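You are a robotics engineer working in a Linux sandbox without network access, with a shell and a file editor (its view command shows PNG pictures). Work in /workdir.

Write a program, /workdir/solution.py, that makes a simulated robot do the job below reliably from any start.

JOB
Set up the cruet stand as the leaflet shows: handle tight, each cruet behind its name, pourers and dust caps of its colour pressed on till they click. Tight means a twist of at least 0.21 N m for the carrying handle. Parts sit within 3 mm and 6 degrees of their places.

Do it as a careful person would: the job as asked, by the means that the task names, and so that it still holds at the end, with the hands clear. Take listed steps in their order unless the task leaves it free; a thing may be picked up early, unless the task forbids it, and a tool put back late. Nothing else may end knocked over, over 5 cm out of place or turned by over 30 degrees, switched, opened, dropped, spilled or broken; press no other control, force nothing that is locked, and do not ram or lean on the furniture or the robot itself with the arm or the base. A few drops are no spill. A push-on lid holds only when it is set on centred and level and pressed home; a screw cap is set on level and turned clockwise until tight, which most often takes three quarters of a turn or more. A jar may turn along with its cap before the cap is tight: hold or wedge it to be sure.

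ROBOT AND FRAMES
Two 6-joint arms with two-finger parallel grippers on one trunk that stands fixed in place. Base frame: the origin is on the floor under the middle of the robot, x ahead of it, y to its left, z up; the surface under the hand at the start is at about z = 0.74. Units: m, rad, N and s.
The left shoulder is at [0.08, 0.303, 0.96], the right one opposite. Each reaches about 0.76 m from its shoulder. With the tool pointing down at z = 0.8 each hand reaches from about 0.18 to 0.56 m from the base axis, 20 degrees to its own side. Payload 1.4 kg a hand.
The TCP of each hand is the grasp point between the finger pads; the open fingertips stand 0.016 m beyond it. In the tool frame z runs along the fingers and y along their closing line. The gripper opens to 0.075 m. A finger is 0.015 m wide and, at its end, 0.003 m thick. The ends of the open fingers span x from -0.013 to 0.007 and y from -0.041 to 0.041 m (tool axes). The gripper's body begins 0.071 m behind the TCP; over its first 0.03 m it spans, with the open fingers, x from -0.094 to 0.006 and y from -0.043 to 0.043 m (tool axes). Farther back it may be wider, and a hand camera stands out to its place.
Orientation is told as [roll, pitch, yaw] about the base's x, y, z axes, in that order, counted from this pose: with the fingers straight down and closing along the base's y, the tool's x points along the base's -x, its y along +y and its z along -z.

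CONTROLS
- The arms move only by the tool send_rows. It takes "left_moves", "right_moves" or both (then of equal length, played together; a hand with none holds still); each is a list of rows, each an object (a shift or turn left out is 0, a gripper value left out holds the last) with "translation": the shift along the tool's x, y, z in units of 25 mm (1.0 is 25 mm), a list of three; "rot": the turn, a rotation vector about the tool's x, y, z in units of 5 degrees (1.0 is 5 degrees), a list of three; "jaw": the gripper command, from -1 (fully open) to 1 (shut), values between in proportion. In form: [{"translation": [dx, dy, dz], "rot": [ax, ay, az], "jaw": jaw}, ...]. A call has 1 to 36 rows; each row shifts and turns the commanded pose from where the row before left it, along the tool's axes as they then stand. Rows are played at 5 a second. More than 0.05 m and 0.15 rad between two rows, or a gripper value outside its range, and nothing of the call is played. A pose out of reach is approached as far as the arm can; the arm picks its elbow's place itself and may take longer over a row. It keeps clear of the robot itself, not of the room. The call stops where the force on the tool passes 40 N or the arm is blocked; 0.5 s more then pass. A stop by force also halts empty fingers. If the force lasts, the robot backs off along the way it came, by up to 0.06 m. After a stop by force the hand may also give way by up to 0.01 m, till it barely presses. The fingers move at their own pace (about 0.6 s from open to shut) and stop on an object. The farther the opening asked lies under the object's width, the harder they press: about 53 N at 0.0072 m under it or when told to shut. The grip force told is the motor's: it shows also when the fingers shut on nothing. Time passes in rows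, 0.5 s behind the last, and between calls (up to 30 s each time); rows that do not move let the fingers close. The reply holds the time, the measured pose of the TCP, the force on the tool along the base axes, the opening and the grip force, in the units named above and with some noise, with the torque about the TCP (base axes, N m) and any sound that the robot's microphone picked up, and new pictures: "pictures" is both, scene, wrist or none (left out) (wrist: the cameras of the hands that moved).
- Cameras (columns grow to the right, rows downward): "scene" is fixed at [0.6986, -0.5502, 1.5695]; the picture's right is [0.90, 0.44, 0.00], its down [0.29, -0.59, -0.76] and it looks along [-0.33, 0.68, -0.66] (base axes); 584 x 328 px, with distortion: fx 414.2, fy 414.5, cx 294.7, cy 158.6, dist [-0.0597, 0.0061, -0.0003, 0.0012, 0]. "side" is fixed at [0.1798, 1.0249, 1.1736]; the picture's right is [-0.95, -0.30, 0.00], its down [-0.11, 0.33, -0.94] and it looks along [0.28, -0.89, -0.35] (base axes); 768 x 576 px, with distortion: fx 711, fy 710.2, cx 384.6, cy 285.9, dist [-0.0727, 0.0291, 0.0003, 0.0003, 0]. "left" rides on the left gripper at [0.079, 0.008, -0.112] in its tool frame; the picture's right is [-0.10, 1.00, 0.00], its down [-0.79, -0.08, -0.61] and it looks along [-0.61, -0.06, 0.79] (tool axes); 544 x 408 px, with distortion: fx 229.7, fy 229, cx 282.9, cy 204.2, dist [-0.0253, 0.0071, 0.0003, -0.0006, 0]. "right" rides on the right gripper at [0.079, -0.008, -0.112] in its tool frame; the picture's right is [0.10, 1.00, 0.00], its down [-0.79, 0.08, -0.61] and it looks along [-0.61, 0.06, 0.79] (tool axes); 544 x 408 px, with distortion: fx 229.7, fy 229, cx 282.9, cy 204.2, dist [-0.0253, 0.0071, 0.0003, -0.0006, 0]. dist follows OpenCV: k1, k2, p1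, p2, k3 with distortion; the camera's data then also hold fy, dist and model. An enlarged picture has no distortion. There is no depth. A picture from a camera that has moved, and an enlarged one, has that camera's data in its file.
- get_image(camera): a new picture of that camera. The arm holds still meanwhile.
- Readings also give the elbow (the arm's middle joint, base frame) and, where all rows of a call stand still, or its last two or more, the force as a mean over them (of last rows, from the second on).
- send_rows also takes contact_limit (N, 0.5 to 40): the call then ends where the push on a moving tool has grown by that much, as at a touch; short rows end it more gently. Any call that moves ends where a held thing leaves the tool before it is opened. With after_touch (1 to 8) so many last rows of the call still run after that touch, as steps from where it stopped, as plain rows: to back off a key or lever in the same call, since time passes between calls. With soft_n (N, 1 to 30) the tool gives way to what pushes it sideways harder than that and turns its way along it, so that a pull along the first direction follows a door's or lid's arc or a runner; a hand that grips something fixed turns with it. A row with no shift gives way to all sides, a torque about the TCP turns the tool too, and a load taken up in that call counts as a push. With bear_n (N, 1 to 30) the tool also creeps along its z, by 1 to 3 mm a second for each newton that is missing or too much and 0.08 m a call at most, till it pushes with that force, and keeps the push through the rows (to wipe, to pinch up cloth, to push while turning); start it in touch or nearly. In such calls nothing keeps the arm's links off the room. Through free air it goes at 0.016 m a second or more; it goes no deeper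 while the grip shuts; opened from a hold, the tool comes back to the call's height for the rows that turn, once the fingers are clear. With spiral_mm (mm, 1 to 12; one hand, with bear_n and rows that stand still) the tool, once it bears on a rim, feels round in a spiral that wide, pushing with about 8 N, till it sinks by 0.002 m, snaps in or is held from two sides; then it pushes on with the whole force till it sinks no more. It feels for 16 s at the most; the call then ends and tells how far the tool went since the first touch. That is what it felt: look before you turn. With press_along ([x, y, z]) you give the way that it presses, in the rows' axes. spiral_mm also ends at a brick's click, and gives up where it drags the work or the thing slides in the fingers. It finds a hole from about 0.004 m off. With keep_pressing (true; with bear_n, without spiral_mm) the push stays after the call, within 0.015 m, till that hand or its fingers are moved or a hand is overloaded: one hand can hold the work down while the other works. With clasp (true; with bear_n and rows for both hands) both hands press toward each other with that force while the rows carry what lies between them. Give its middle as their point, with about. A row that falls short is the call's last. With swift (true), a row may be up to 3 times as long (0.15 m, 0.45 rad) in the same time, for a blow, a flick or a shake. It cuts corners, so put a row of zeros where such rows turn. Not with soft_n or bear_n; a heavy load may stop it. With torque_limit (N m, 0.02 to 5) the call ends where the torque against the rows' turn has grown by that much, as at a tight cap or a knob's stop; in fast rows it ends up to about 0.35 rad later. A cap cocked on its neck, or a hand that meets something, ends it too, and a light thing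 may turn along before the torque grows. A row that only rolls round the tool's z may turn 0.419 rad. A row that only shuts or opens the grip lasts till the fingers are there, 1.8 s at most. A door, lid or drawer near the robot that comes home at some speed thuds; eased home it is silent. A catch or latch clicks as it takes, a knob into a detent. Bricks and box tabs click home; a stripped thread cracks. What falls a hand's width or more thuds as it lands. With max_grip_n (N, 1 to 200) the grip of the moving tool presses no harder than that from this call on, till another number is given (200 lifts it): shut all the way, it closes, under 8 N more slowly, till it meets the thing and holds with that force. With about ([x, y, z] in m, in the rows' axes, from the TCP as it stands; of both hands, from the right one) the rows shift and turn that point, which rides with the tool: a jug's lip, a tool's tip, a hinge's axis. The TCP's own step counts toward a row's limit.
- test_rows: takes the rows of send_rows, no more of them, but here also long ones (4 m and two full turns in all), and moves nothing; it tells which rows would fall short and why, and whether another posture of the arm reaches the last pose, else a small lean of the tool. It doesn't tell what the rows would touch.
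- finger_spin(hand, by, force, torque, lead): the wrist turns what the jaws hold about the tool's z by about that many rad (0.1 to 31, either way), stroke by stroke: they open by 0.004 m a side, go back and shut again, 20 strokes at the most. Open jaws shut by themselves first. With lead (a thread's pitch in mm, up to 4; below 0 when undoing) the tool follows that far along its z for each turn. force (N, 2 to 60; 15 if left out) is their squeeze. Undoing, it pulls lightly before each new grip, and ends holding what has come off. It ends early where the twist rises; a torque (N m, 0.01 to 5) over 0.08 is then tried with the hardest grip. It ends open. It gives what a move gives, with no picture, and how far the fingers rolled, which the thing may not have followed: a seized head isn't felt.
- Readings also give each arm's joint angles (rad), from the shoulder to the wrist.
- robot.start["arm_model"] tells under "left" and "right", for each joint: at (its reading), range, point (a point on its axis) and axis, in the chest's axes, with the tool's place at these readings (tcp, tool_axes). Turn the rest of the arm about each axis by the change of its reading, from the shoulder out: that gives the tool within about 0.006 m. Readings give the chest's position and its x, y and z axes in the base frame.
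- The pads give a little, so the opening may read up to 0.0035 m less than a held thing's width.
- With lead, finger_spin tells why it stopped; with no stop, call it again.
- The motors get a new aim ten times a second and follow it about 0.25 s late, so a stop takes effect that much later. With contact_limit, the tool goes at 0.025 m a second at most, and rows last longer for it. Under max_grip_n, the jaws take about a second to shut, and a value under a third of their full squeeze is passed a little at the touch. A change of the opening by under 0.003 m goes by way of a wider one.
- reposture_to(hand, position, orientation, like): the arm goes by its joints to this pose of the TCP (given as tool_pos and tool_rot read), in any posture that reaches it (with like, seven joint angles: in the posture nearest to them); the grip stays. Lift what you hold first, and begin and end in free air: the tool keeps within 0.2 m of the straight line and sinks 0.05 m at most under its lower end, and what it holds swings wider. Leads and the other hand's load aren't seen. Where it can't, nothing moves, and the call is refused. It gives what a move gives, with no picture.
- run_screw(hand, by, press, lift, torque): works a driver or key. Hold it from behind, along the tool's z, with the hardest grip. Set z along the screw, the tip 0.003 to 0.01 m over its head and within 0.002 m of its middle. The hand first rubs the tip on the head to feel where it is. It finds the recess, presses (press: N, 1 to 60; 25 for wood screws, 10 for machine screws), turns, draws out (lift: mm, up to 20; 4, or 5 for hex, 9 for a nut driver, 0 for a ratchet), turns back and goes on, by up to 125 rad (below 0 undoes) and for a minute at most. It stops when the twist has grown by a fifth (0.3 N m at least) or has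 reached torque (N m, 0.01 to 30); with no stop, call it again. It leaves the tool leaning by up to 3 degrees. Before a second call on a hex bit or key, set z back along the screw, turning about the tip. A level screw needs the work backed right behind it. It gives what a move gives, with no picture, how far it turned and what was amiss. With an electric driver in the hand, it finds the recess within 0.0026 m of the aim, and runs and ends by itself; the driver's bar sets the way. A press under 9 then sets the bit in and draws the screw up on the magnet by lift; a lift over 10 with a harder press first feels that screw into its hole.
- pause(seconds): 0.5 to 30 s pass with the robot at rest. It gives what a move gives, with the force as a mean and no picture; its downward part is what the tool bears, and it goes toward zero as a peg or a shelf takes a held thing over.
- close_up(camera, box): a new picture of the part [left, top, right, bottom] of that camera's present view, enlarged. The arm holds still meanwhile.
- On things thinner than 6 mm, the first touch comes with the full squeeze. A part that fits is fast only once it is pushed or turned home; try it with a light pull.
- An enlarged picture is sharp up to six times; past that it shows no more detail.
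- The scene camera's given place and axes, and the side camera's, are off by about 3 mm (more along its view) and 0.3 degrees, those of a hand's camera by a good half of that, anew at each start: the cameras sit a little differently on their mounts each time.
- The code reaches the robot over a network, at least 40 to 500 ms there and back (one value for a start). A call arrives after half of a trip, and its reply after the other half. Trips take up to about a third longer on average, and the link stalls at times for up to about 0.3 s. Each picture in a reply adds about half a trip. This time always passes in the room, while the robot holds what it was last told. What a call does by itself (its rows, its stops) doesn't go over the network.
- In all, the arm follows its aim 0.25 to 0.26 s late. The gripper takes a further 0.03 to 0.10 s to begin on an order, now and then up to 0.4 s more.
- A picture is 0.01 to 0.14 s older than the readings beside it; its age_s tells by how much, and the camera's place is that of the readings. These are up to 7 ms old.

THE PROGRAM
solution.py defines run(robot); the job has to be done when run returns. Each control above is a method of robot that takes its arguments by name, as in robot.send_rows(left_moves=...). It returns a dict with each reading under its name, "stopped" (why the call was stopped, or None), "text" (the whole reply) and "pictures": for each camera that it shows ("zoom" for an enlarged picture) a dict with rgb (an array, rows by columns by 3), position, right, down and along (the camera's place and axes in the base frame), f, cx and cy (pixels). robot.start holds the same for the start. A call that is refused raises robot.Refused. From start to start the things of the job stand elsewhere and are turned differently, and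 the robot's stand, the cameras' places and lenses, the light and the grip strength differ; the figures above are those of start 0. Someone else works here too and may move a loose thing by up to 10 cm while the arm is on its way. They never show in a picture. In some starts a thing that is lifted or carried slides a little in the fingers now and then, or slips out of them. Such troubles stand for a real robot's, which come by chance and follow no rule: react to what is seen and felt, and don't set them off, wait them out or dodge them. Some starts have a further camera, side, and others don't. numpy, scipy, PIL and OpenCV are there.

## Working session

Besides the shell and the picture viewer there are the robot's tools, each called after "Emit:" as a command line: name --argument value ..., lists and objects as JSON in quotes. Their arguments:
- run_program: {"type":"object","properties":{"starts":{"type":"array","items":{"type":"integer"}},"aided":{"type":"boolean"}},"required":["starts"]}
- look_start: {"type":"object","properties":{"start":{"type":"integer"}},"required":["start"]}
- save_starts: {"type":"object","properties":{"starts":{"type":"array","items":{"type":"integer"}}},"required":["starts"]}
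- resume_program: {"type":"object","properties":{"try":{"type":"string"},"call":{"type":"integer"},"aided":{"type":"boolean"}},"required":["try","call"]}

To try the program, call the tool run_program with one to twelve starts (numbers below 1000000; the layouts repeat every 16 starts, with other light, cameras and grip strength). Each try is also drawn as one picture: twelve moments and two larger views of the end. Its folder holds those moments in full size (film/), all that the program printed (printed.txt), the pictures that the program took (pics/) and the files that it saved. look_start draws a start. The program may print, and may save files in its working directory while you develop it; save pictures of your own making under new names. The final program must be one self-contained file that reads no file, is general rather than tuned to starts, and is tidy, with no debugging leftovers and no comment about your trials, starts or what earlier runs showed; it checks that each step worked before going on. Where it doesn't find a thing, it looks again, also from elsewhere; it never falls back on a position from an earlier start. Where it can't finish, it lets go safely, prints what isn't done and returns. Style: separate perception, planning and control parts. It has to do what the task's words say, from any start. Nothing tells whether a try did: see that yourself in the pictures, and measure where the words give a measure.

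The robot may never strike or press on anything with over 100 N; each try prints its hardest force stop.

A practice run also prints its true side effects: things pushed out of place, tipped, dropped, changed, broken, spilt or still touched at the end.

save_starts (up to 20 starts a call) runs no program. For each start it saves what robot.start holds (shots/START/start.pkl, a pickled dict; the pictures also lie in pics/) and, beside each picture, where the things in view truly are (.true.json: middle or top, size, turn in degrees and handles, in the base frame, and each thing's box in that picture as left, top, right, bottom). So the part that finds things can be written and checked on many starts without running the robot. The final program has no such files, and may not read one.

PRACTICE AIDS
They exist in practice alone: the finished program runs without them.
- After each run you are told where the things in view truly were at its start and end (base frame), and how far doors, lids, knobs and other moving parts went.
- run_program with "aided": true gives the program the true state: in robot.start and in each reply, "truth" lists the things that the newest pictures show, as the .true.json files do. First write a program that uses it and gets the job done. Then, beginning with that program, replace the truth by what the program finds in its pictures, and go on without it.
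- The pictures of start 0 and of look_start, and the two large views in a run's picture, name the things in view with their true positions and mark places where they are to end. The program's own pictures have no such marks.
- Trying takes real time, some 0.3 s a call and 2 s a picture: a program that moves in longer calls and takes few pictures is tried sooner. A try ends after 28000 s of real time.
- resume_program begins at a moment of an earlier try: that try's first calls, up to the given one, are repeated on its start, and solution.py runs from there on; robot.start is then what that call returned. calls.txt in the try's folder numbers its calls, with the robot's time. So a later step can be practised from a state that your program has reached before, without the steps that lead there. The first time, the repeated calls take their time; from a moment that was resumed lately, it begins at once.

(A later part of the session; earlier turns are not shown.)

```bash
cd /workdir && cat src/d_parts.py src/f_belief.py
```

```text
# ======================================================================================
# Perception: the parts, the things around them and the gripper (sizes in mm)
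# ======================================================================================

TABLE_Z = 0.74
BASE_HEIGHT, WELL_X, WELL_FLOOR, POST_SHOULDER, STUD_TOP = 24, 47, 16, 70, 94.3
GUARD_HEIGHT, HANDLE_LENGTH, CRUET_HEIGHT, PLUG_LENGTH, SPOUT_TOP, RACK_HEIGHT = 12, 120, 128, 16, 46, 28
LEAFLET_LEAN = 28 * DEG


def base_shape():
    """Origin: on the table under the post. The names lie toward -y, the green one toward -x."""
    shape = Shape().block(87.82, 44.9, 1.1, 24, 'marble', 'marble side', 0.3, y=-9.1)
    for sign, colour in ((-1, 'green'), (1, 'red')):
        shape.patch(*sorted((sign * 16.15, sign * 77.95)), -47.98, -30.16, 24.7, colour)
        shape.bore(sign * WELL_X, 0, 23.07, WELL_FLOOR, 24, 'marble side', 0.15)
        shape.lathe([(0, WELL_FLOOR, 'marble', 0), (23.07, WELL_FLOOR)], sign * WELL_X)
    shape.lathe([(7.8, 24, 'brass', 1), (7.8, POST_SHOULDER, 'brass', 0.5), (0, POST_SHOULDER)])
    shape.block(5, 5, POST_SHOULDER, 80.3, 'brass', 'brass', 0.5)
    shape.lathe([(3.8, 80.3, 'brass', 0.5), (3.8, 92.8, 'brass', 0.5), (2.9, STUD_TOP, 'brass', 0.5), (0, STUD_TOP)])
    return shape.solid_box(88, 45, 0, 25, y=-9.1).solid_rods((8, 25, 81), (4, 81, 95))


def guard_shape():
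    shape = Shape().block(77, 28.95, 0, GUARD_HEIGHT, 'walnut', 'walnut side')
    for x in (-WELL_X, WELL_X):
        shape.bore(x, 0, 23.35, 0, GUARD_HEIGHT, 'walnut side')
    return shape.square_bore(5.6, 0, GUARD_HEIGHT, 'walnut side', 0.3).solid_box(77, 29, 0, GUARD_HEIGHT)


def handle_shape():
    shape = Shape().lathe([
        (0, 0, 'brass', 0), (8.9, 0, 'brass', 1), (8.9, 18, 'brass', 1), (4.45, 24, 'brass', 1), (4.45, 86, 'walnut', 0.3),
        (8.3, 86, 'walnut', 0.3), (14.75, 91.6, 'walnut', 0.4), (14.75, 115.3, 'walnut', 0.4),
        (10.4, HANDLE_LENGTH, 'walnut', 0.4), (0, HANDLE_LENGTH)])
    return shape.solid_rods((9, 0, 22), (4.5, 22, 87), (15, 87, HANDLE_LENGTH))


def cruet_shape(colour):
    glass = colour + ' glass'
    shape = Shape().lathe([
        (0, 0, glass, 0), (20.5, 0, glass, 0.3), (22, 2, glass, 0.3), (22, 19, colour, 1), (22.2, 19, colour, 1),
        (22.2, 49, glass, 1), (22, 49, glass, 0.6), (22, 84.5, glass, 0.6), (12.5, 104.7, glass, 1),
        (12.5, CRUET_HEIGHT, glass, 1), (0, CRUET_HEIGHT)])
    return shape.solid_rods((22, 0, 89), (18, 89, 99), (12.5, 99, CRUET_HEIGHT))


def pourer_shape(colour):
    """Origin: under the collar."""
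    shape = Shape().lathe([
        (0, -PLUG_LENGTH, 'rubber', 0), (7, -PLUG_LENGTH, 'rubber', 0.7), (8.75, -13, 'rubber', 0.7), (8.75, 0, colour, 0),
        (13.85, 0, colour, 1), (13.85, 10.6, colour, 1), (12.6, 11.9, colour, 1), (5.1, 11.9, 'steel', 0.5),
        (3.45, 31.5, 'steel', 0.7), (3.45, 44.1, 'steel', 0.7), (2.2, SPOUT_TOP, 'steel', 0.5), (0, SPOUT_TOP)])
    return shape.solid_rods((9, -PLUG_LENGTH, 0), (14, 0, 12), (4.5, 12, SPOUT_TOP))


def cap_shape(colour):
    shape = Shape().lathe([
        (0, 0, colour, 0), (7.46, 0, colour, 1), (7.46, 13.45, colour, 1), (7.18, 13.45, colour, 1),
        (7.18, 18.8, colour, 1), (5.05, 22, colour, 1), (0, 22)])
    return shape.solid_rods((7.5, 0, 22))


def rack_shape():
    return Shape().block(83, 28, 0, RACK_HEIGHT, 'beech', 'beech side').solid_box(83, 28, 0, RACK_HEIGHT)


def leaflet_shape():
    """Origin: the middle of its lower edge. It leans back toward +y, on a strut and a foot."""
    lean = rot_x(-LEAFLET_LEAN)
    shape = Shape().face((-210, 0, 0), (420, 0, 0), lean[:, 2] * 299, 'paper')
    shape.outline([lean @ (x, 0, z) for x, z in ((-210, 0), (210, 0), (210, 299), (-210, 299))], 1)
    shape.face((-210, 2, 0), (420, 0, 0), (0, 190, 0), 'marble side')
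    shape.face((-210, 150, 0), (420, 0, 0), lean[:, 2] * 200 - (0, 148, 0), 'marble side')
    return shape.solid_box(212, 9, 0, 302, y=6, rotation=lean).solid_box(212, 55, 0, 130, y=135)


def trunk_shape():
    """The robot's beam, mast and shoulders, in the base frame."""
    shape = Shape().block(160, 420, 700, 860, 'gripper', 'gripper').solid_box(163, 432, 700, 885)
    shape.solid_box(100, 400, 885, 920, x=35).solid_rods((50, 900, 1300), x=30)
    for y in (-300, 300):
        shape.solid_rods((60, 900, 1030), x=60, y=y)
    return shape


@lru_cache(maxsize=None)
def gripper_shape(opening):
    """What the hand's camera sees of the gripper, in the tool frame, for an opening in mm."""
    shape = Shape()
    # height, extent in x, inner and outer face; then the trust in the edges up to the next level
    levels = [(15.1, -6.4, 5.6, 0.1, 2.9, 1), (-12.2, -27.1, 5.8, 0.1, 7.6, 0.3),
              (-54.7, -63, 8.5, 4, 22.7, 0), (-68, -108, 8.5, 4, 24, 0)]
    for sign in (-1, 1):
        rings = [[(x, sign * (opening / 2 + y), z) for x, y in ((x1, y0), (x1, y1), (x0, y1), (x0, y0))]
                 for z, x0, x1, y0, y1, _ in levels]
        shape.outline(rings[0], 1)
        for lower, upper, level in zip(rings, rings[1:], levels):
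            shape.hull(lower + upper, 'gripper')
            shape.lines += [(np.array(a) * MM, np.array(b) * MM, level[-1]) for a, b in zip(lower, upper)]
    shape.hull([(x, y, z) for x in (-92, 8) for y in (-64, 64) for z in (-64, -100)], 'gripper')
    return shape.solid_box(60, 64, -100, 16, x=-50)


@lru_cache(maxsize=None)
def gripper_spheres(opening):
    """Spheres (x, y, z, radius in m; tool frame) that fill the gripper and its camera."""
    spheres = []
    for z in (15, 10, 4, -3, -11, -19, -28, -37, -46, -57, -69):
        back = np.interp(z, (-47, -39, -27, -12, 15), (-106, -64, -44, -27, -7))
        thickness = np.interp(z, (-55, -12, 15), (23, 7, 2))
        for x in np.linspace(back, 5, 2 + int((5 - back) / 13)):
            spheres += [(x, sign * (opening / 2 + y), z, 1) for sign in (-1, 1) for y in (1, thickness)]
    spheres += [(x, y, -81, 13) for x in (-80, -61, -42, -23, -4) for y in (-33, -11, 11, 33)]
    spheres += [(-44, 0, z, 34) for z in (-110, -135, -160, -190)] + [(-87, 0, -102, 18)]
    spheres += [(x, 0, -125, 9) for x in (5, 20, 35, 50, 65)] + [(86, y, -122, 18) for y in (-8, 8)]
    return np.array(spheres) * MM


class Kind:
    """A sort of thing.

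    key: its most telling surface, and that surface's height
    symmetry: the turn that leaves it the same (0: any); facing: the range of its yaw
    holds: where it can be gripped, each as its width there and the height down to which the fingers may reach;
        it goes on its seat by the first
    offsets: places across it to grip; slack: how far it may slide in the fingers
    lift: the rise that frees it from its rest; play: how far it may shift and turn unnoticed
    in_rack: its height when it stands in the rack; on_side: the height and slope of its axis when it lies"""

    def __init__(self, shape, key, symmetry=0.0, facing=None, holds=((0, 0),), offsets=(0,), slack=5, lift=20,
                 weight=0.0, play=(0.15, 0.15), in_rack=None, on_side=None):
        self.shape, self.symmetry, self.weight, self.play = shape, symmetry, weight, play
        self.key, self.mark, self.facing = SURFACE[key[0]], UP * key[1] * MM, facing or (0, symmetry)
        self.holds, self.offsets = np.array(holds) * MM, np.array(offsets) * MM
        self.slack, self.lift = slack * MM, lift * MM
        self.rests = {}
        if in_rack is not None:
            self.rests['in the rack'] = self.resting(in_rack, 0)
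        if shape.low[2] > -10 * MM:
            self.rests['standing'] = self.resting(0, 0)
        if on_side is not None:
            self.rests['lying'] = self.resting(on_side[0], (90 - on_side[1]) * DEG)

    def resting(self, height, lean):
        middle = rot_y(lean) @ self.shape.middle
        return pose_of((-middle[0], -middle[1], TABLE_Z + height * MM), rot_y(lean))


KINDS = {
    'base': Kind(base_shape(), ('marble', BASE_HEIGHT), 2 * np.pi, play=((0.1, 0.1, 0), (0, 0, 0.1))),
    'rack': Kind(rack_shape(), ('beech', RACK_HEIGHT), np.pi),
    'guard': Kind(guard_shape(), ('walnut', GUARD_HEIGHT), np.pi, holds=[(58, 2.5)], offsets=(0, 22, -22, 45, -45),
                  weight=0.5, play=(0.2, (0.3, 0.3, 1.5))),
    'handle': Kind(handle_shape(), ('brass', 55), holds=[(30, 95), (9, 45), (18, 3)], slack=9, lift=35,
                   weight=0.7, in_rack=6, on_side=(8.9, 3.7)),
}
for hue in ('green', 'red'):
    KINDS[hue + ' cruet'] = Kind(cruet_shape(hue), (hue + ' glass', 70), holds=[(25, 107), (44, 62), (44, 35), (44, 8)],
                                 slack=8, weight=1.2, play=(0.4, 0.7), on_side=(22, 0))
    KINDS[hue + ' pourer'] = Kind(pourer_shape(hue), (hue, 8), holds=[(27.6, 2), (7, 32)], lift=28,
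                                  weight=0.1, in_rack=28.2, on_side=(13.9, 0))
    KINDS[hue + ' cap'] = Kind(cap_shape(hue), (hue, 11), holds=[(15, 4)], offsets=(0, 3, -3), slack=7, on_side=(7.5, 0))
for name in ('leaflet', 'other leaflet'):
    KINDS[name] = Kind(leaflet_shape(), ('paper', 130), 2 * np.pi, facing=(-165 * DEG, -15 * DEG))


# ======================================================================================
# Perception: one Kalman filter over a tree of frames (arms, cameras, parts)
# ======================================================================================

def spread(shift, turn):
    """Covariance of a pose from standard deviations in mm and degrees."""
    return np.diag(np.r_[np.broadcast_to(shift, 3) * MM, np.broadcast_to(turn, 3) * DEG] ** 2)


def cross_matrix(v):
    return np.array([[0, -v[2], v[1]], [v[2], 0, -v[0]], [-v[1], v[0], 0]])


class Frame:
    """Something whose pose in its parent's frame is estimated."""

    def __init__(self, belief, parent, local, covariance, shape=None):
        self.belief, self.parent, self.local, self.shape = belief, parent, local, shape
        self.block = belief.add(self, covariance)

    @property
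    def parent_pose(self):
        return np.eye(4) if self.parent is None else self.parent.pose

    @property
    def pose(self):
        return self.parent_pose @ self.local

    @property
    def position(self):
        return self.pose[:3, 3]

    def attach(self, parent, local, covariance):
        self.parent, self.local = parent, local
        self.belief.fade(self.block, 0.0, covariance)

    def loosen(self, covariance):
        self.belief.fade(self.block, 1.0, covariance)

    def save(self):
        return self.local

    def restore(self, saved, step):
        self.local = nudged(saved, step)

    def own_twists(self):
        axes = self.parent_pose[:3, :3]
        return np.block([[axes, cross_matrix(self.position) @ axes], [np.zeros((3, 3)), axes]])

    def twists(self):
        """How the frame moves (velocity at the origin, turn) with each number of the filter's state."""
        total = np.zeros((6, len(self.belief.covariance))) if self.parent is None else self.parent.twists()
        total[:, self.block] += self.own_twists()
        return total


class Joints(Frame):
    """An arm's joints: each truly stands at its reading plus a lasting offset plus its gear's play."""

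    OFFSET = np.array([0.6, 0.8, 0.8, 3.5, 3.5, 3.5]) * DEG
    DRIFT = np.array([0.03, 0.06, 0.06, 0.08, 0.05, 0.04]) * DEG
    BACKLASH = np.array([0.15, 0.04, 0.04, 0.03, 0.05, 0.055]) * DEG
    SCATTER = np.array([0.06, 0.04, 0.04, 0.06, 0.05, 0.05]) * DEG

    def __init__(self, belief, parent, reading):
        self.reading, self.slack, self.error = reading, np.zeros(6), np.zeros(12)
        super().__init__(belief, parent, None, np.diag(np.r_[self.OFFSET, self.SCATTER + self.BACKLASH] ** 2))
        self.restore(self.error, 0)

    @property
    def offset(self):
        return self.error[:6] + self.error[6:] + self.slack

    def read(self, reading):
        change, self.reading = reading - self.reading, reading
        self.slack = np.clip(self.slack - change, -self.BACKLASH, self.BACKLASH)
        kept = np.r_[np.ones(6), np.exp(-np.abs(change) / (0.3 * DEG))]
        drift = self.DRIFT ** 2 * np.abs(change[:5]).sum()
        self.belief.fade(self.block, kept, np.diag(np.r_[drift, self.SCATTER ** 2 * (1 - kept[6:] ** 2)]))
        self.restore(self.error * kept, 0)

    def save(self):
        return self.error

    def restore(self, saved, step):
        self.error = saved + step
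        self.local, self.points, self.axes = arm_chain(self.reading + self.offset)

    def own_twists(self):
        points, axes = carry(self.parent_pose, self.points), self.axes @ self.parent_pose[:3, :3].T
        return np.tile(np.c_[np.cross(points, axes), axes].T, 2)


class Belief:
    """The frames with their joint covariance; pictures correct them."""

    def __init__(self):
        self.frames, self.covariance = [], np.zeros((0, 0))

    def add(self, frame, covariance):
        size = len(self.covariance)
        self.frames.append(frame)
        self.covariance = np.pad(self.covariance, (0, len(covariance)))
        self.covariance[size:, size:] = covariance
        return slice(size, len(self.covariance))

    def fade(self, block, kept, added):
        self.covariance[block, :] *= np.reshape(kept, (-1, 1))
        self.covariance[:, block] *= kept
        self.covariance[block, block] += added

    def doubt(self, frame, other, point):
        """Covariance of a point's place on one frame as seen from another."""
        moves = np.c_[np.eye(3), -cross_matrix(point)] @ (frame.twists() - other.twists())
        return moves @ self.covariance @ moves.T

    def save(self):
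        return [frame.save() for frame in self.frames], self.covariance.copy()

    def restore(self, saved, step=None):
        states, self.covariance = saved[0], saved[1].copy()
        for frame, state in zip(self.frames, states):
            frame.restore(state, np.zeros(frame.block.stop - frame.block.start) if step is None else step[frame.block])


class EdgeSet:
    """One body's outline in a view with the edges found near it, linear in the body's twist.

    Each picture may also show the body a little displaced, and its outline a little swollen."""

    def __init__(self, view, camera, body, scenery, covariance, limit):
        self.body = body
        self.outline = outline = Outline(view, body.shape, body.pose, scenery)
        self.moves = np.pad(body.twists() - camera.twists(), ((0, 1), (0, 0)))
        points = carry(body.pose, outline.local)
        self.depth = carry(inverse(view.pose), points)[:, 2]
        self.slopes = np.c_[self.gradient(view, points, outline.normal), outline.outward * view.f / self.depth]
        doubt = self.moves @ covariance @ self.moves.T
        self.doubt = np.sqrt(np.einsum('ni,ij,nj->n', self.slopes, doubt, self.slopes).max(initial=0))
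        self.reach = float(np.clip(3 * self.doubt + 4, 0, limit))
        self.noise = np.hypot(0.3, 0.05 * MM * view.f / self.depth) * np.sqrt(max(3.0, len(outline) / 25))
        self.information, self.pull = np.zeros((7, 7)), np.zeros(7)
        if len(outline):
            self.offsets, self.scores = outline.match(view, self.reach)
            blur = 0.1 * MM + 0.15 * self.depth.mean() / view.f
            sizes = np.diag([blur] * 3 + [0.1 * DEG] * 3 + [1.2 * blur])
            sizes[:3, 3:6] = cross_matrix(points.mean(axis=0)) @ sizes[3:6, 3:6]
            self.nuisance = sizes @ sizes.T

    @staticmethod
    def gradient(view, points, normals):
        local = carry(inverse(view.pose), points)
        push = np.c_[normals, -(normals * local[:, :2]).sum(axis=1) / local[:, 2]] * (view.f / local[:, 2:])
        push = push @ view.pose[:3, :3].T
        return np.c_[push, np.cross(points, push)]

    def equations(self, step, narrowing):
        """Normal equations for a further step, from the edge that suits each point best."""
        twist = self.moves @ step
        expected = self.slopes @ (twist + self.nuisance @ (self.pull - self.information @ twist))
        width = max(self.reach * narrowing, 0.8)
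        pick = (self.scores * np.exp(-0.5 * ((self.offsets - expected[:, None]) / (1.5 * width)) ** 2)).argmax(axis=1)
        found, self.score = (values[np.arange(len(pick)), pick] for values in (self.offsets, self.scores))
        self.misfit = found - expected
        self.weight = self.outline.trust * np.minimum(self.score / 0.3, 1) / (1 + (self.misfit / width) ** 2) ** 2
        weighted = self.slopes.T * (self.weight / self.noise ** 2)
        weighted = np.linalg.solve(np.eye(7) + weighted @ self.slopes @ self.nuisance, weighted)
        self.information, self.pull = weighted @ self.slopes, weighted @ found
        return self.moves.T @ self.information @ self.moves, self.moves.T @ self.pull

    def quality(self, view):
        """The share of the outline that was found where the fit puts it."""
        close = np.abs(self.misfit) < np.maximum(1.3, 0.4 * MM * view.f / self.depth)
        return float(self.outline.trust @ (close * np.minimum(self.score / 0.15, 1)) / self.outline.trust.sum())


def fit_view(belief, view, camera, bodies, scenery=()):
    """Corrects the belief so that the bodies' edges meet the picture's.

    scenery holds the frames that may hide them. Gives, for each body that shows, how well it fits."""
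    saved = belief.save()
    prior, size = saved[1], len(saved[1])
    step, covariance = np.zeros(size), prior

    def edge_set(body, limit):
        view.pose = camera.pose
        others = [(frame.shape, frame.pose) for frame in dict.fromkeys([*bodies, *scenery]) if frame is not body]
        return EdgeSet(view, camera, body, others, covariance, limit)

    def solve(information, pull):
        posterior = np.linalg.solve(np.eye(size) + prior @ information, prior)
        return posterior @ (pull + information @ step), (posterior + posterior.T) / 2

    for body in bodies:
        edges = edge_set(body, 4)
        if len(edges.outline) >= 12 and edges.doubt > 4:
            shift = edges.outline.best_shift(view, min(3.5 * edges.doubt, 0.2 * view.f))
            middle = np.tile(carry(body.pose, edges.outline.local).mean(axis=0), (2, 1))
            rows = EdgeSet.gradient(view, middle, np.eye(2)) @ edges.moves[:6]
            gain = covariance @ rows.T @ np.linalg.inv(rows @ covariance @ rows.T + 4 * np.eye(2))
            step, covariance = step + gain @ shift, covariance - gain @ rows @ covariance
            belief.restore(saved, step)
    sets = []
    for limit in (24, 12, 6, 4):
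        sets = [edges for edges in (edge_set(body, limit) for body in bodies) if len(edges.outline) >= 8]
        if not sets:
            belief.restore(saved)
            return {}
        new_step = step
        for narrowing in (0.6, 0.45, 0.33, 0.25, 0.2):
            terms = [edges.equations(new_step - step, narrowing) for edges in sets]
            new_step, posterior = solve(*(sum(column) for column in zip(*terms)))
        step = new_step
        belief.restore(saved, step)
    belief.covariance = posterior
    view.pose, view.edge_sets = camera.pose, sets
    return {edges.body: edges.quality(view) for edges in sets}
```

```bash
cd /workdir && cat src/dev.py src/drops.py src/full.py tools/lib.py tools/ed.py tools/smoke.py; cat src/e_view.py
```

```text
# ---------------------------------------------------------------- development harness
import pickle, time, os, sys, traceback
np.set_printoptions(precision=2,suppress=True,linewidth=220)
class Rec:
    def __init__(s,robot): s.r=robot; s.log=[('start',{},robot.start)]; s.last=robot.start; s.Refused=robot.Refused; s.start=robot.start; s.truth={}; s.note(robot.start)
    def note(s,r):
        for t in r.get('truth') or []: s.truth[t['name']]=t
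    def __getattr__(s,n):
        def f(**k):
            t0=time.time(); r=getattr(s.r,n)(**k); r['real']=(t0,time.time()); s.log.append((n,k,r)); s.note(r)
            if 'left_tool_pos' in r: s.last=r
            return r
        return f
    def dump(s): pickle.dump(s.log,open('log.pkl','wb')); pickle.dump(META,open('meta.pkl','wb'))
DBG=None
def dbg(*a):
    if DBG: print(f'[{len(RB.log)-1}]',*a,file=DBG,flush=True)
def harness(main):
    def run(robot):
        global DBG,RB
        RB=Rec(robot); DBG=open('dbg.txt','w'); os.makedirs('fit',exist_ok=True)
        try: main(RB)
        finally: RB.dump()
    return run
def overlay(view,sets):
    im=view.rgb.astype(np.uint8).copy()
    for e in sets:
        for p,m,s in zip(e.outline.pixels,e.misfit,e.score):
            cv2.circle(im,(int(p[0]*16),int(p[1]*16)),14,(0,255,255) if abs(m)<1.5 and s>.1 else (255,0,255),-1,cv2.LINE_AA,4)
    return im
def save_fit(view,tag=''):
    if DBG: cv2.imwrite(f'fit/{len(RB.log)-1:04d}{tag}.jpg',overlay(view,getattr(view,'edge_sets',[]))[:,:,::-1])
TRUE_NAMES={'base':'marble base','rack':'peg block','leaflet':'leaflet','other leaflet':'leaflet','guard':'walnut guard','handle':'carrying handle','green cruet':'oil cruet','red cruet':'vinegar cruet','green pourer':'green pourer','red pourer':'red pourer','green cap':'green dust cap','red cap':'red dust cap'}
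def truth_pose(T,n):
    t=T.get(TRUE_NAMES[n])
    if t is None: return None
    x,y,z=t['centre']; R=rot_z(t['yaw']*DEG)
    if n=='base': return pose_of([x,y,.74],R)@pose_of([0,.0091,0])
    if n=='leaflet': return pose_of([x,y,.74],R)@pose_of([0,-.0965,0])
    return pose_of([x,y,z-KINDS[n].shape.middle[2]],R)
def spy():
    fit0=World.fit
    nm=lambda b:getattr(b,'name','fingers')
    def fit(self,view,camera,bodies,*a,**k):
        pre=[inverse(camera.pose)@b.pose for b in bodies]; c0=camera.pose
        q=fit0(self,view,camera,bodies,*a,**k)
        eye=[e.name for e in self.eyes if e.camera is camera][0]
        dbg('   fit',eye,' '.join(f'{nm(b)} {q.get(b,-1):.2f} {np.round(c0[:3,:3]@step_between(p,inverse(camera.pose)@b.pose)[:3]*1000,1)}' for b,p in zip(bodies,pre)))
        save_fit(view)
        META[len(RB.log)-1]=dict(camera=camera.pose,bodies=[nm(b) for b in bodies],poses={n:p.pose for n,p in self.parts.items() if not p.lost},tools={h.name:(h.tool.pose,h.opening) for h in self.hands},q=[q.get(b,-1) for b in bodies])
        return q
    World.fit=fit
    def wrap_(cls,name,before=None,after=None):
        f0=getattr(cls,name)
        def f(self,*a,**k):
            if before: dbg(name,before(self,*a,**k))
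            r=f0(self,*a,**k)
            if after: dbg(name+' ->',after(self,r,*a,**k))
            return r
        setattr(cls,name,f)
    def where(part):
        tp=truth_pose(RB.truth,part.name)
        return f"{part.name} {'LOST' if part.lost else ''} {np.round(part.position,3)} lean {lean_of(part.pose)/DEG:.0f}"+('' if tp is None else f" err {np.round((carry(part.pose,part.shape.middle)-carry(tp,part.shape.middle))*1000,1)}")
    def state(part,seat): return f"{part.name} off {np.round(seat.offset(part)*1000,1)} turn {np.round(step_between(part.pose,seat.target(part,0))[3:]/DEG,1)} fast {part.fast} TRUE {true_offset(part,seat)}"
    wrap_(World,'find',after=lambda s,r,p,v:where(p))
    wrap_(World,'find_again',after=lambda s,r,p,v:where(p))
    wrap_(World,'choose',before=lambda s,p,riv,e:f"{p.name} {[x.name for x in e]} {[(np.round(x[:3,3],3).tolist(),round(lean_of(x)/DEG)) for x,_ in riv]}")
    wrap_(Scout,'notice_moves',after=lambda s,r,e:[p.name for p in s.world.parts.values() if p.lost])
    wrap_(Job,'mount',before=lambda s,p:'===== '+p.name,after=lambda s,r,p:RB.dump() or '')
    wrap_(Job,'pick',before=lambda s,p,t:f"{p.name} {t.hand.name} tilt {np.pi-lean_of(t.grip.pose):.2f} width {t.grip.width} cost {t.cost:.2f}",after=lambda s,r,p,t:f"w {t.hand.opening}")
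    for n in ('bring_over','enter','bed','click','screw','insert','confirm_entry'): wrap_(Job,n,after=lambda s,r,h,p,seat,*a:state(p,seat)+' '+h.sounds)
    wrap_(Hand,'press',after=lambda s,r,pt,f,sway=0:f"{f} {sway} F {s.reply[s.name+'_force']} {s.sounds} "+(state(s.load,WORLD.seats[s.load]) if s.load else ''))
    wrap_(Hand,'wiggle',after=lambda s,r,pt,f,a:f"{f} "+(state(s.load,WORLD.seats[s.load]) if s.load else ''))
    wrap_(Job,'turn',after=lambda s,r,h,p,a,f,**k:f"{a/DEG:.0f} stop {r} twist {h.twist(p.position):.2f} F {h.reply[h.name+'_force']} h {WORLD.seats[p].height(p)*1000:.1f} "+str([(t['centre'],t['yaw']) for t in (RB.truth.get(n) for n in ('carrying handle','marble base')) if t]))
    rec0=Job.recover
    def rec(s,p,put_back):
        if s.worker is not None: dbg('recover',put_back)
        return rec0(s,p,put_back)
    Job.recover=rec
    wrap_(Job,'set_down',before=lambda s,h,p,pose:pose[:3,3])
    wrap_(Job,'inspect',after=lambda s,r:[p.name for p in r])
    init0=World.__init__
    def init(self,robot):
        global WORLD; WORLD=self; init0(self,robot)
    World.__init__=init
    i0=Setback.__init__
    def si(self,*a): i0(self,*a); dbg('SETBACK',*a)
    Setback.__init__=si
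META={}
def true_offset(part,seat):
    T=RB.truth; t=T.get(TRUE_NAMES[part.name]); h=seat.host
    if t is None or TRUE_NAMES[h.name] not in T: return None
    hp=truth_pose(T,h.name)
    if h.name!='base': hp=pose_of(np.array(T[TRUE_NAMES[h.name]]['centre'])-h.pose[:3,:3]@h.shape.middle,h.pose[:3,:3])
    return np.round((np.array(t['centre'])-carry(hp@seat.local,part.shape.middle))*1000,1).tolist(),t['tilt'],t['yaw']


# ---- deliberate drops, to practise recovery
import zlib
final_run=run
DROP={'rows':None,'inject':False,'todo':set()}
def main(rb):
    spy(); rng=np.random.default_rng(zlib.crc32(rb.start['pictures']['scene']['rgb'].tobytes()))
    DROP['todo']={n for n in ORDER if rng.random()<(0.3 if n=='guard' else 0.6)}
    lift0=Job.lift
    def lift(s,h,p):
        lift0(s,h,p)
        if p.name in DROP['todo']: DROP['todo'].discard(p.name); DROP['rows']=int(rng.integers(0,7))
    Job.lift=lift
    call0=Eye.call
    def call(s,control,**k):
        if DROP['inject'] and control=='send_rows':
            DROP['inject']=False; rows=k[s.name+'_moves']; rows[min(1,len(rows)-1)]['jaw']=float(1-2*(s.opening+.012)/.075)
        return call0(s,control,**k)
    Eye.call=call
    drive0=Hand.drive
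    def drive(s,path,*a,**k):
        if DROP['rows'] is not None and s.load is not None:
            n=DROP['rows']
            if a or k: DROP['rows']=None
            elif len(path)<=n: DROP['rows']-=len(path)
            else:
                DROP['rows']=None
                if n: drive0(s,path[:n])
                DROP['inject']=True; p=s.load; drive0(s,path[n:n+4]); s.grip(0); RB.pause(seconds=1.5); RB.get_image(camera='scene')
                t=RB.truth.get(TRUE_NAMES[p.name]); dbg('DROPPED',p.name,'from',np.round(p.position,3),'to',t['centre'],t['yaw'],t['tilt'],s.sounds[-20:])
                raise Setback('the held thing left the tool (deliberate)')
        return drive0(s,path,*a,**k)
    Hand.drive=drive
    def assemble(s):
        for part,seat in s.world.seats.items():
            if (seat.host is s.world.base or s.world.seats[seat.host].holds(seat.host)) and not getattr(part,'given_up',0):
                s.mount(part); s.withdraw(part); part.given_up=not seat.holds(part)
                if part.given_up:
                    t=RB.truth.get(TRUE_NAMES[part.name]); dbg('GIVEN UP',part.name,t['centre'],t['yaw'],t['tilt'])
                    if part.name=='guard': return
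    Job.assemble=assemble
    look0=Scout.look_round
    def look(s,fresh=True):
        gone=[p for p in s.world.parts.values() if getattr(p,'given_up',0) and p.lost]
        for p in gone: p.name+=' leaflet'
        try: look0(s,fresh)
        finally:
            for p in gone: p.name=p.name[:-8]
    Scout.look_round=look
    globals()['ROUNDS']=1
    final_run(rb)
run=harness(main)
final_run=run
def main(rb):
    spy(); final_run(rb)
run=harness(main)
from common import *
import sys,os,time
for f in sorted(glob.glob('/workdir/src/[a-z]_*.py')): exec(compile(open(f).read(),f,'exec'))
exec(open('/workdir/src/dev.py').read())
from types import SimpleNamespace as NS
def meta(run): return pickle.load(open(f'/workdir/runs/{run}/meta.pkl','rb'))
def truths(L):
    T={}; out=[]
    for n,k,r in L:
        T=dict(T)
        for t in r.get('truth') or []: T[t['name']]=t
        out.append(T)
    return out
def sub(p,pairs):
    p='/workdir/'+p; s=open(p).read()
    for a,b in pairs:
        assert s.count(a)>=1,(p,a); s=s.replace(a,b)
    open(p,'w').write(s)
def between(p,a,b,new):
    p='/workdir/'+p; s=open(p).read(); i=s.index(a); j=len(s) if b is None else s.index(b,i); open(p,'w').write(s[:i]+new+s[j:])
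# replays a logged run against solution.py, as far as the calls agree in kind; and checks for undefined names
import sys,pickle,runpy,os,ast,builtins,symtable
src=open('/workdir/solution.py').read(); top=symtable.symtable(src,'s','exec')
known={s.get_name() for s in top.get_symbols() if s.is_assigned() or s.is_imported() or s.is_namespace()}|set(dir(builtins))|{'DBG','RB','WORLD'}
def walk(t):
    for s in t.get_symbols():
        if s.is_global() and s.is_referenced() and s.get_name() not in known: print('UNDEFINED',s.get_name(),'in',t.get_name())
    for c in t.get_children(): walk(c)
walk(top)
L=pickle.load(open(f'/workdir/runs/{sys.argv[1] if len(sys.argv)>1 else "014_start39"}/log.pkl','rb')); N=int(sys.argv[2]) if len(sys.argv)>2 else 45
class Done(BaseException): pass
class R:
    start=L[0][2]; i=0
    class Refused(Exception): pass
    def __getattr__(s,n):
        def f(**k):
            R.i+=1
            if R.i>N or L[R.i][0]!=n: raise Done
            return dict(L[R.i][2])
        return f
os.makedirs('/tmp/smoke',exist_ok=True); os.chdir('/tmp/smoke')
try: runpy.run_path('/workdir/solution.py')['run'](R())
except Done: print('replayed',R.i-1,'calls')


# ======================================================================================
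# Perception: pictures, and fitting the models to their edges
# ======================================================================================

def colour_features(rgb):
    logs = np.log(np.maximum(rgb, 0) + 8)
    return np.stack([logs[..., 0] - logs[..., 1], logs[..., 2] - logs[..., 1], logs.mean(axis=-1)], axis=-1)


def colour_cast(rgb):
    """How the table's colour in this picture differs from the palette's; None if too little of it shows."""
    features = colour_features(cv2.blur(rgb.astype(np.float32), (5, 5))[::4, ::4]).reshape(-1, 3)
    table = features[(features[:, 1] - features[:, 0] > 0.17) & (features[:, 1] > 0.07) & (features[:, 2] > 3.9)]
    if len(table) < 0.08 * len(features):
        return None
    return ((np.median(table, axis=0) - SURFACE_MEAN[SURFACE['table']]) * (0.8, 0.8, 0.6)).astype(np.float32)


def likeness(features, surface):
    """From 0 to 1: how well the colours suit the surface."""
    distance = (((features - SURFACE_MEAN[surface]) / SURFACE_SPREAD[surface]) ** 2).sum(axis=-1)
    return (1 + distance / 9) ** -2.5


class View:
    """A picture free of distortion, with the camera's pose (columns: right, down, along)."""

    def __init__(self, picture, cast=None):
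        self.f, self.centre = float(picture['f']), np.array([picture['cx'], picture['cy']], float)
        rgb = np.ascontiguousarray(picture['rgb'][..., :3])
        if np.any(picture.get('dist', 0)):
            lens, ideal = (np.array([[self.f, 0, self.centre[0]], [0, fy, self.centre[1]], [0, 0, 1]])
                           for fy in (picture['fy'], self.f))
            rgb = cv2.undistort(rgb, lens, np.array(picture['dist'], float), None, ideal)
        self.size = np.array(rgb.shape[1::-1])
        self.rgb = rgb.astype(np.float32)
        own_cast = colour_cast(rgb)
        self.cast = own_cast if own_cast is not None else np.zeros(3, np.float32) if cast is None else cast
        left, _, right = np.linalg.svd(np.array([picture['right'], picture['down'], picture['along']]).T)
        self.pose = pose_of(picture['position'], left @ right)
        self.blurred, self.maps, self.blind = {}, {}, np.inf

    def project(self, points):
        local = carry(inverse(self.pose), points)
        return self.centre + self.f * local[..., :2] / np.maximum(local[..., 2:], 0.01)

    def rays(self, pixels):
        flat = (np.asarray(pixels) - self.centre) / self.f
        return np.concatenate([flat, np.ones_like(flat[..., :1])], axis=-1) @ self.pose[:3, :3].T

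    def on_plane(self, pixels, height):
        rays = self.rays(pixels)
        return self.pose[:3, 3] + rays * ((height - self.pose[2, 3]) / np.minimum(rays[..., 2:], -1e-3))

    def coarse_pixels(self, step):
        return np.stack(np.meshgrid(*(np.arange((step - 1) / 2, size, step) for size in self.size)), axis=-1)

    def enlarged(self, image):
        return cv2.resize(image.astype(np.float32), tuple(self.size), interpolation=cv2.INTER_NEAREST)

    def shows(self, pixels, margin=2):
        return np.all((pixels >= margin) & (pixels <= self.size - 1 - margin), axis=-1)

    def pixel_size(self, point):
        return norm(point - self.pose[:3, 3]) / self.f

    def smooth(self, blur):
        if blur not in self.blurred:
            self.blurred[blur] = cv2.GaussianBlur(self.rgb, (0, 0), blur)
        return self.blurred[blur]

    def surface_map(self, surface):
        if surface not in self.maps:
            self.maps[surface] = likeness(colour_features(self.smooth(0.8)) - self.cast, surface).astype(np.float32)
        return self.maps[surface]


def sample(image, pixels):
    """The image's values at an array of pixel places."""
    flat = pixels.reshape(-1, 2).astype(np.float32)
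    grid = np.resize(flat, (-(-len(flat) // 512), 512, 2))
    values = cv2.remap(image, grid, None, cv2.INTER_LINEAR, borderMode=cv2.BORDER_REPLICATE)
    return values.reshape(-1, *image.shape[2:])[:len(flat)].reshape(*pixels.shape[:-1], *image.shape[2:])


def cast_rays(view, pixels, bodies):
    """Depth and surface that the bodies, pairs of shape and pose, would show at these pixels."""
    rays = view.rays(pixels.reshape(-1, 2))
    depth, surface = np.full(len(rays), np.inf), np.full(len(rays), SURFACE['table'])
    for shape, pose in bodies:
        eye, local = carry(inverse(pose), view.pose[:3, 3]), rays @ pose[:3, :3]
        near = np.nonzero(norm(np.cross(local, shape.middle - eye)) < 1.1 * shape.radius * norm(local))[0]
        if len(near):
            reach, hit = shape.cast(eye, local[near])
            surface[near] = np.where(reach < depth[near], hit, surface[near])
            depth[near] = np.minimum(reach, depth[near])
    return depth.reshape(pixels.shape[:-1]), surface.reshape(pixels.shape[:-1])


class Outline:
    """The edges of one body that a view should show, with the surfaces on their two sides."""

    def __init__(self, view, shape, pose, others=(), spacing=6):
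        eye = carry(inverse(pose), view.pose[:3, 3])
        local, direction, trust = shape.edges(eye, spacing * view.pixel_size(pose[:3, 3]))
        points = carry(pose, local)
        pixels = view.project(points)
        tangent = view.project(carry(pose, local + direction * 1e-4)) - pixels
        normal = tangent[:, ::-1] * (1, -1) / np.maximum(norm(tangent), 1e-9)[:, None]
        depth = carry(inverse(view.pose), points)[:, 2]
        keep = np.nonzero(view.shows(pixels, 5) & (depth > 0.02))[0]
        across = np.array([-2.5, -0.15, 0.15, 2.5])[:, None, None]
        seen, surface = cast_rays(view, pixels[keep] + across * normal[keep], [(shape, pose), *others])
        clean = (surface[0] == surface[1]) & (surface[2] == surface[3]) & (surface[1] != surface[2])
        clean &= np.abs(seen[1:3].min(axis=0) - depth[keep]) < 1.5 * MM + 5 * depth[keep] / view.f * 0.5
        keep = keep[clean]
        self.local, self.pixels, self.normal, self.trust = local[keep], pixels[keep], normal[keep], trust[keep]
        self.sides = surface[1:3, clean]
        self.open = np.isinf(seen[1:3, clean])
        self.outward = np.trunc(np.clip((seen[2, clean] - seen[1, clean]) / (3 * MM), -1, 1))

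    def __len__(self):
        return len(self.local)

    def match(self, view, reach):
        """Offsets along the normals (pixels) and, for each edge point, how like its edge each offset looks."""
        step = 1.0 if reach <= 14 else 2.0
        offsets = np.arange(-np.ceil(reach / step) - 4, np.ceil(reach / step) + 5) * step
        line = self.pixels[:, None] + offsets[:, None] * self.normal[:, None]
        aside = (self.normal[:, ::-1] * (1, -1))[:, None] * 1.5 * step
        colours = sum(sample(view.smooth(0.8 * step), line + k * aside) for k in (-1, 0, 1)) / 3
        features = colour_features(colours) - view.cast
        slope = norm(colours[:, 2:] - colours[:, :-2])[:, 2:-2]
        before, after = features[:, :-6], features[:, 6:]
        first, second = self.sides[:, :, None]
        slack = np.where(self.open, 0.35, 0.08)[:, :, None]
        suits = (slack[0] + (1 - slack[0]) * likeness(before, first)) * (slack[1] + (1 - slack[1]) * likeness(after, second))
        swapped = likeness(before, second) * likeness(after, first)
        score = suits * np.clip(2 * suits / (suits + swapped) - 0.9, 0, 1) * slope / (slope + 10)
        peak = (slope[:, 1:-1] >= slope[:, :-2]) & (slope[:, 1:-1] > slope[:, 2:]) & view.shows(line[:, 4:-4])
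        bend = np.minimum(slope[:, :-2] - 2 * slope[:, 1:-1] + slope[:, 2:], -1e-6)
        fine = np.where(peak, 0.5 * (slope[:, :-2] - slope[:, 2:]) / bend, 0)
        return offsets[4:-4] + fine * step, score[:, 1:-1] * peak

    def best_shift(self, view, reach):
        """The shift in the picture, up to reach pixels, that suits the edges best."""
        step = max(1.5, reach / 22)
        steps = np.arange(-reach, reach + 1e-6, step)
        shifts = np.stack(np.meshgrid(steps, steps), axis=-1).reshape(-1, 2)
        total = np.zeros(len(shifts))
        chosen = np.arange(len(self))[::max(1, len(self) // 120)]
        for side, sign in ((0, -1), (1, 1)):
            for surface in set(self.sides[side, chosen][~self.open[side, chosen]]):
                group = chosen[self.sides[side, chosen] == surface]
                chart = cv2.GaussianBlur(view.surface_map(surface), (0, 0), 0.6 * step)
                inward = sign * (1 + step) * self.normal[group, None]
                places = self.pixels[group, None] + shifts
                contrast = sample(chart, places + inward) - sample(chart, places - inward)
                total += self.trust[group] @ (np.maximum(contrast, -0.1) * view.shows(places))
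        return shifts[np.argmax(total * (1 - 0.1 * (norm(shifts) / reach) ** 2))]
```

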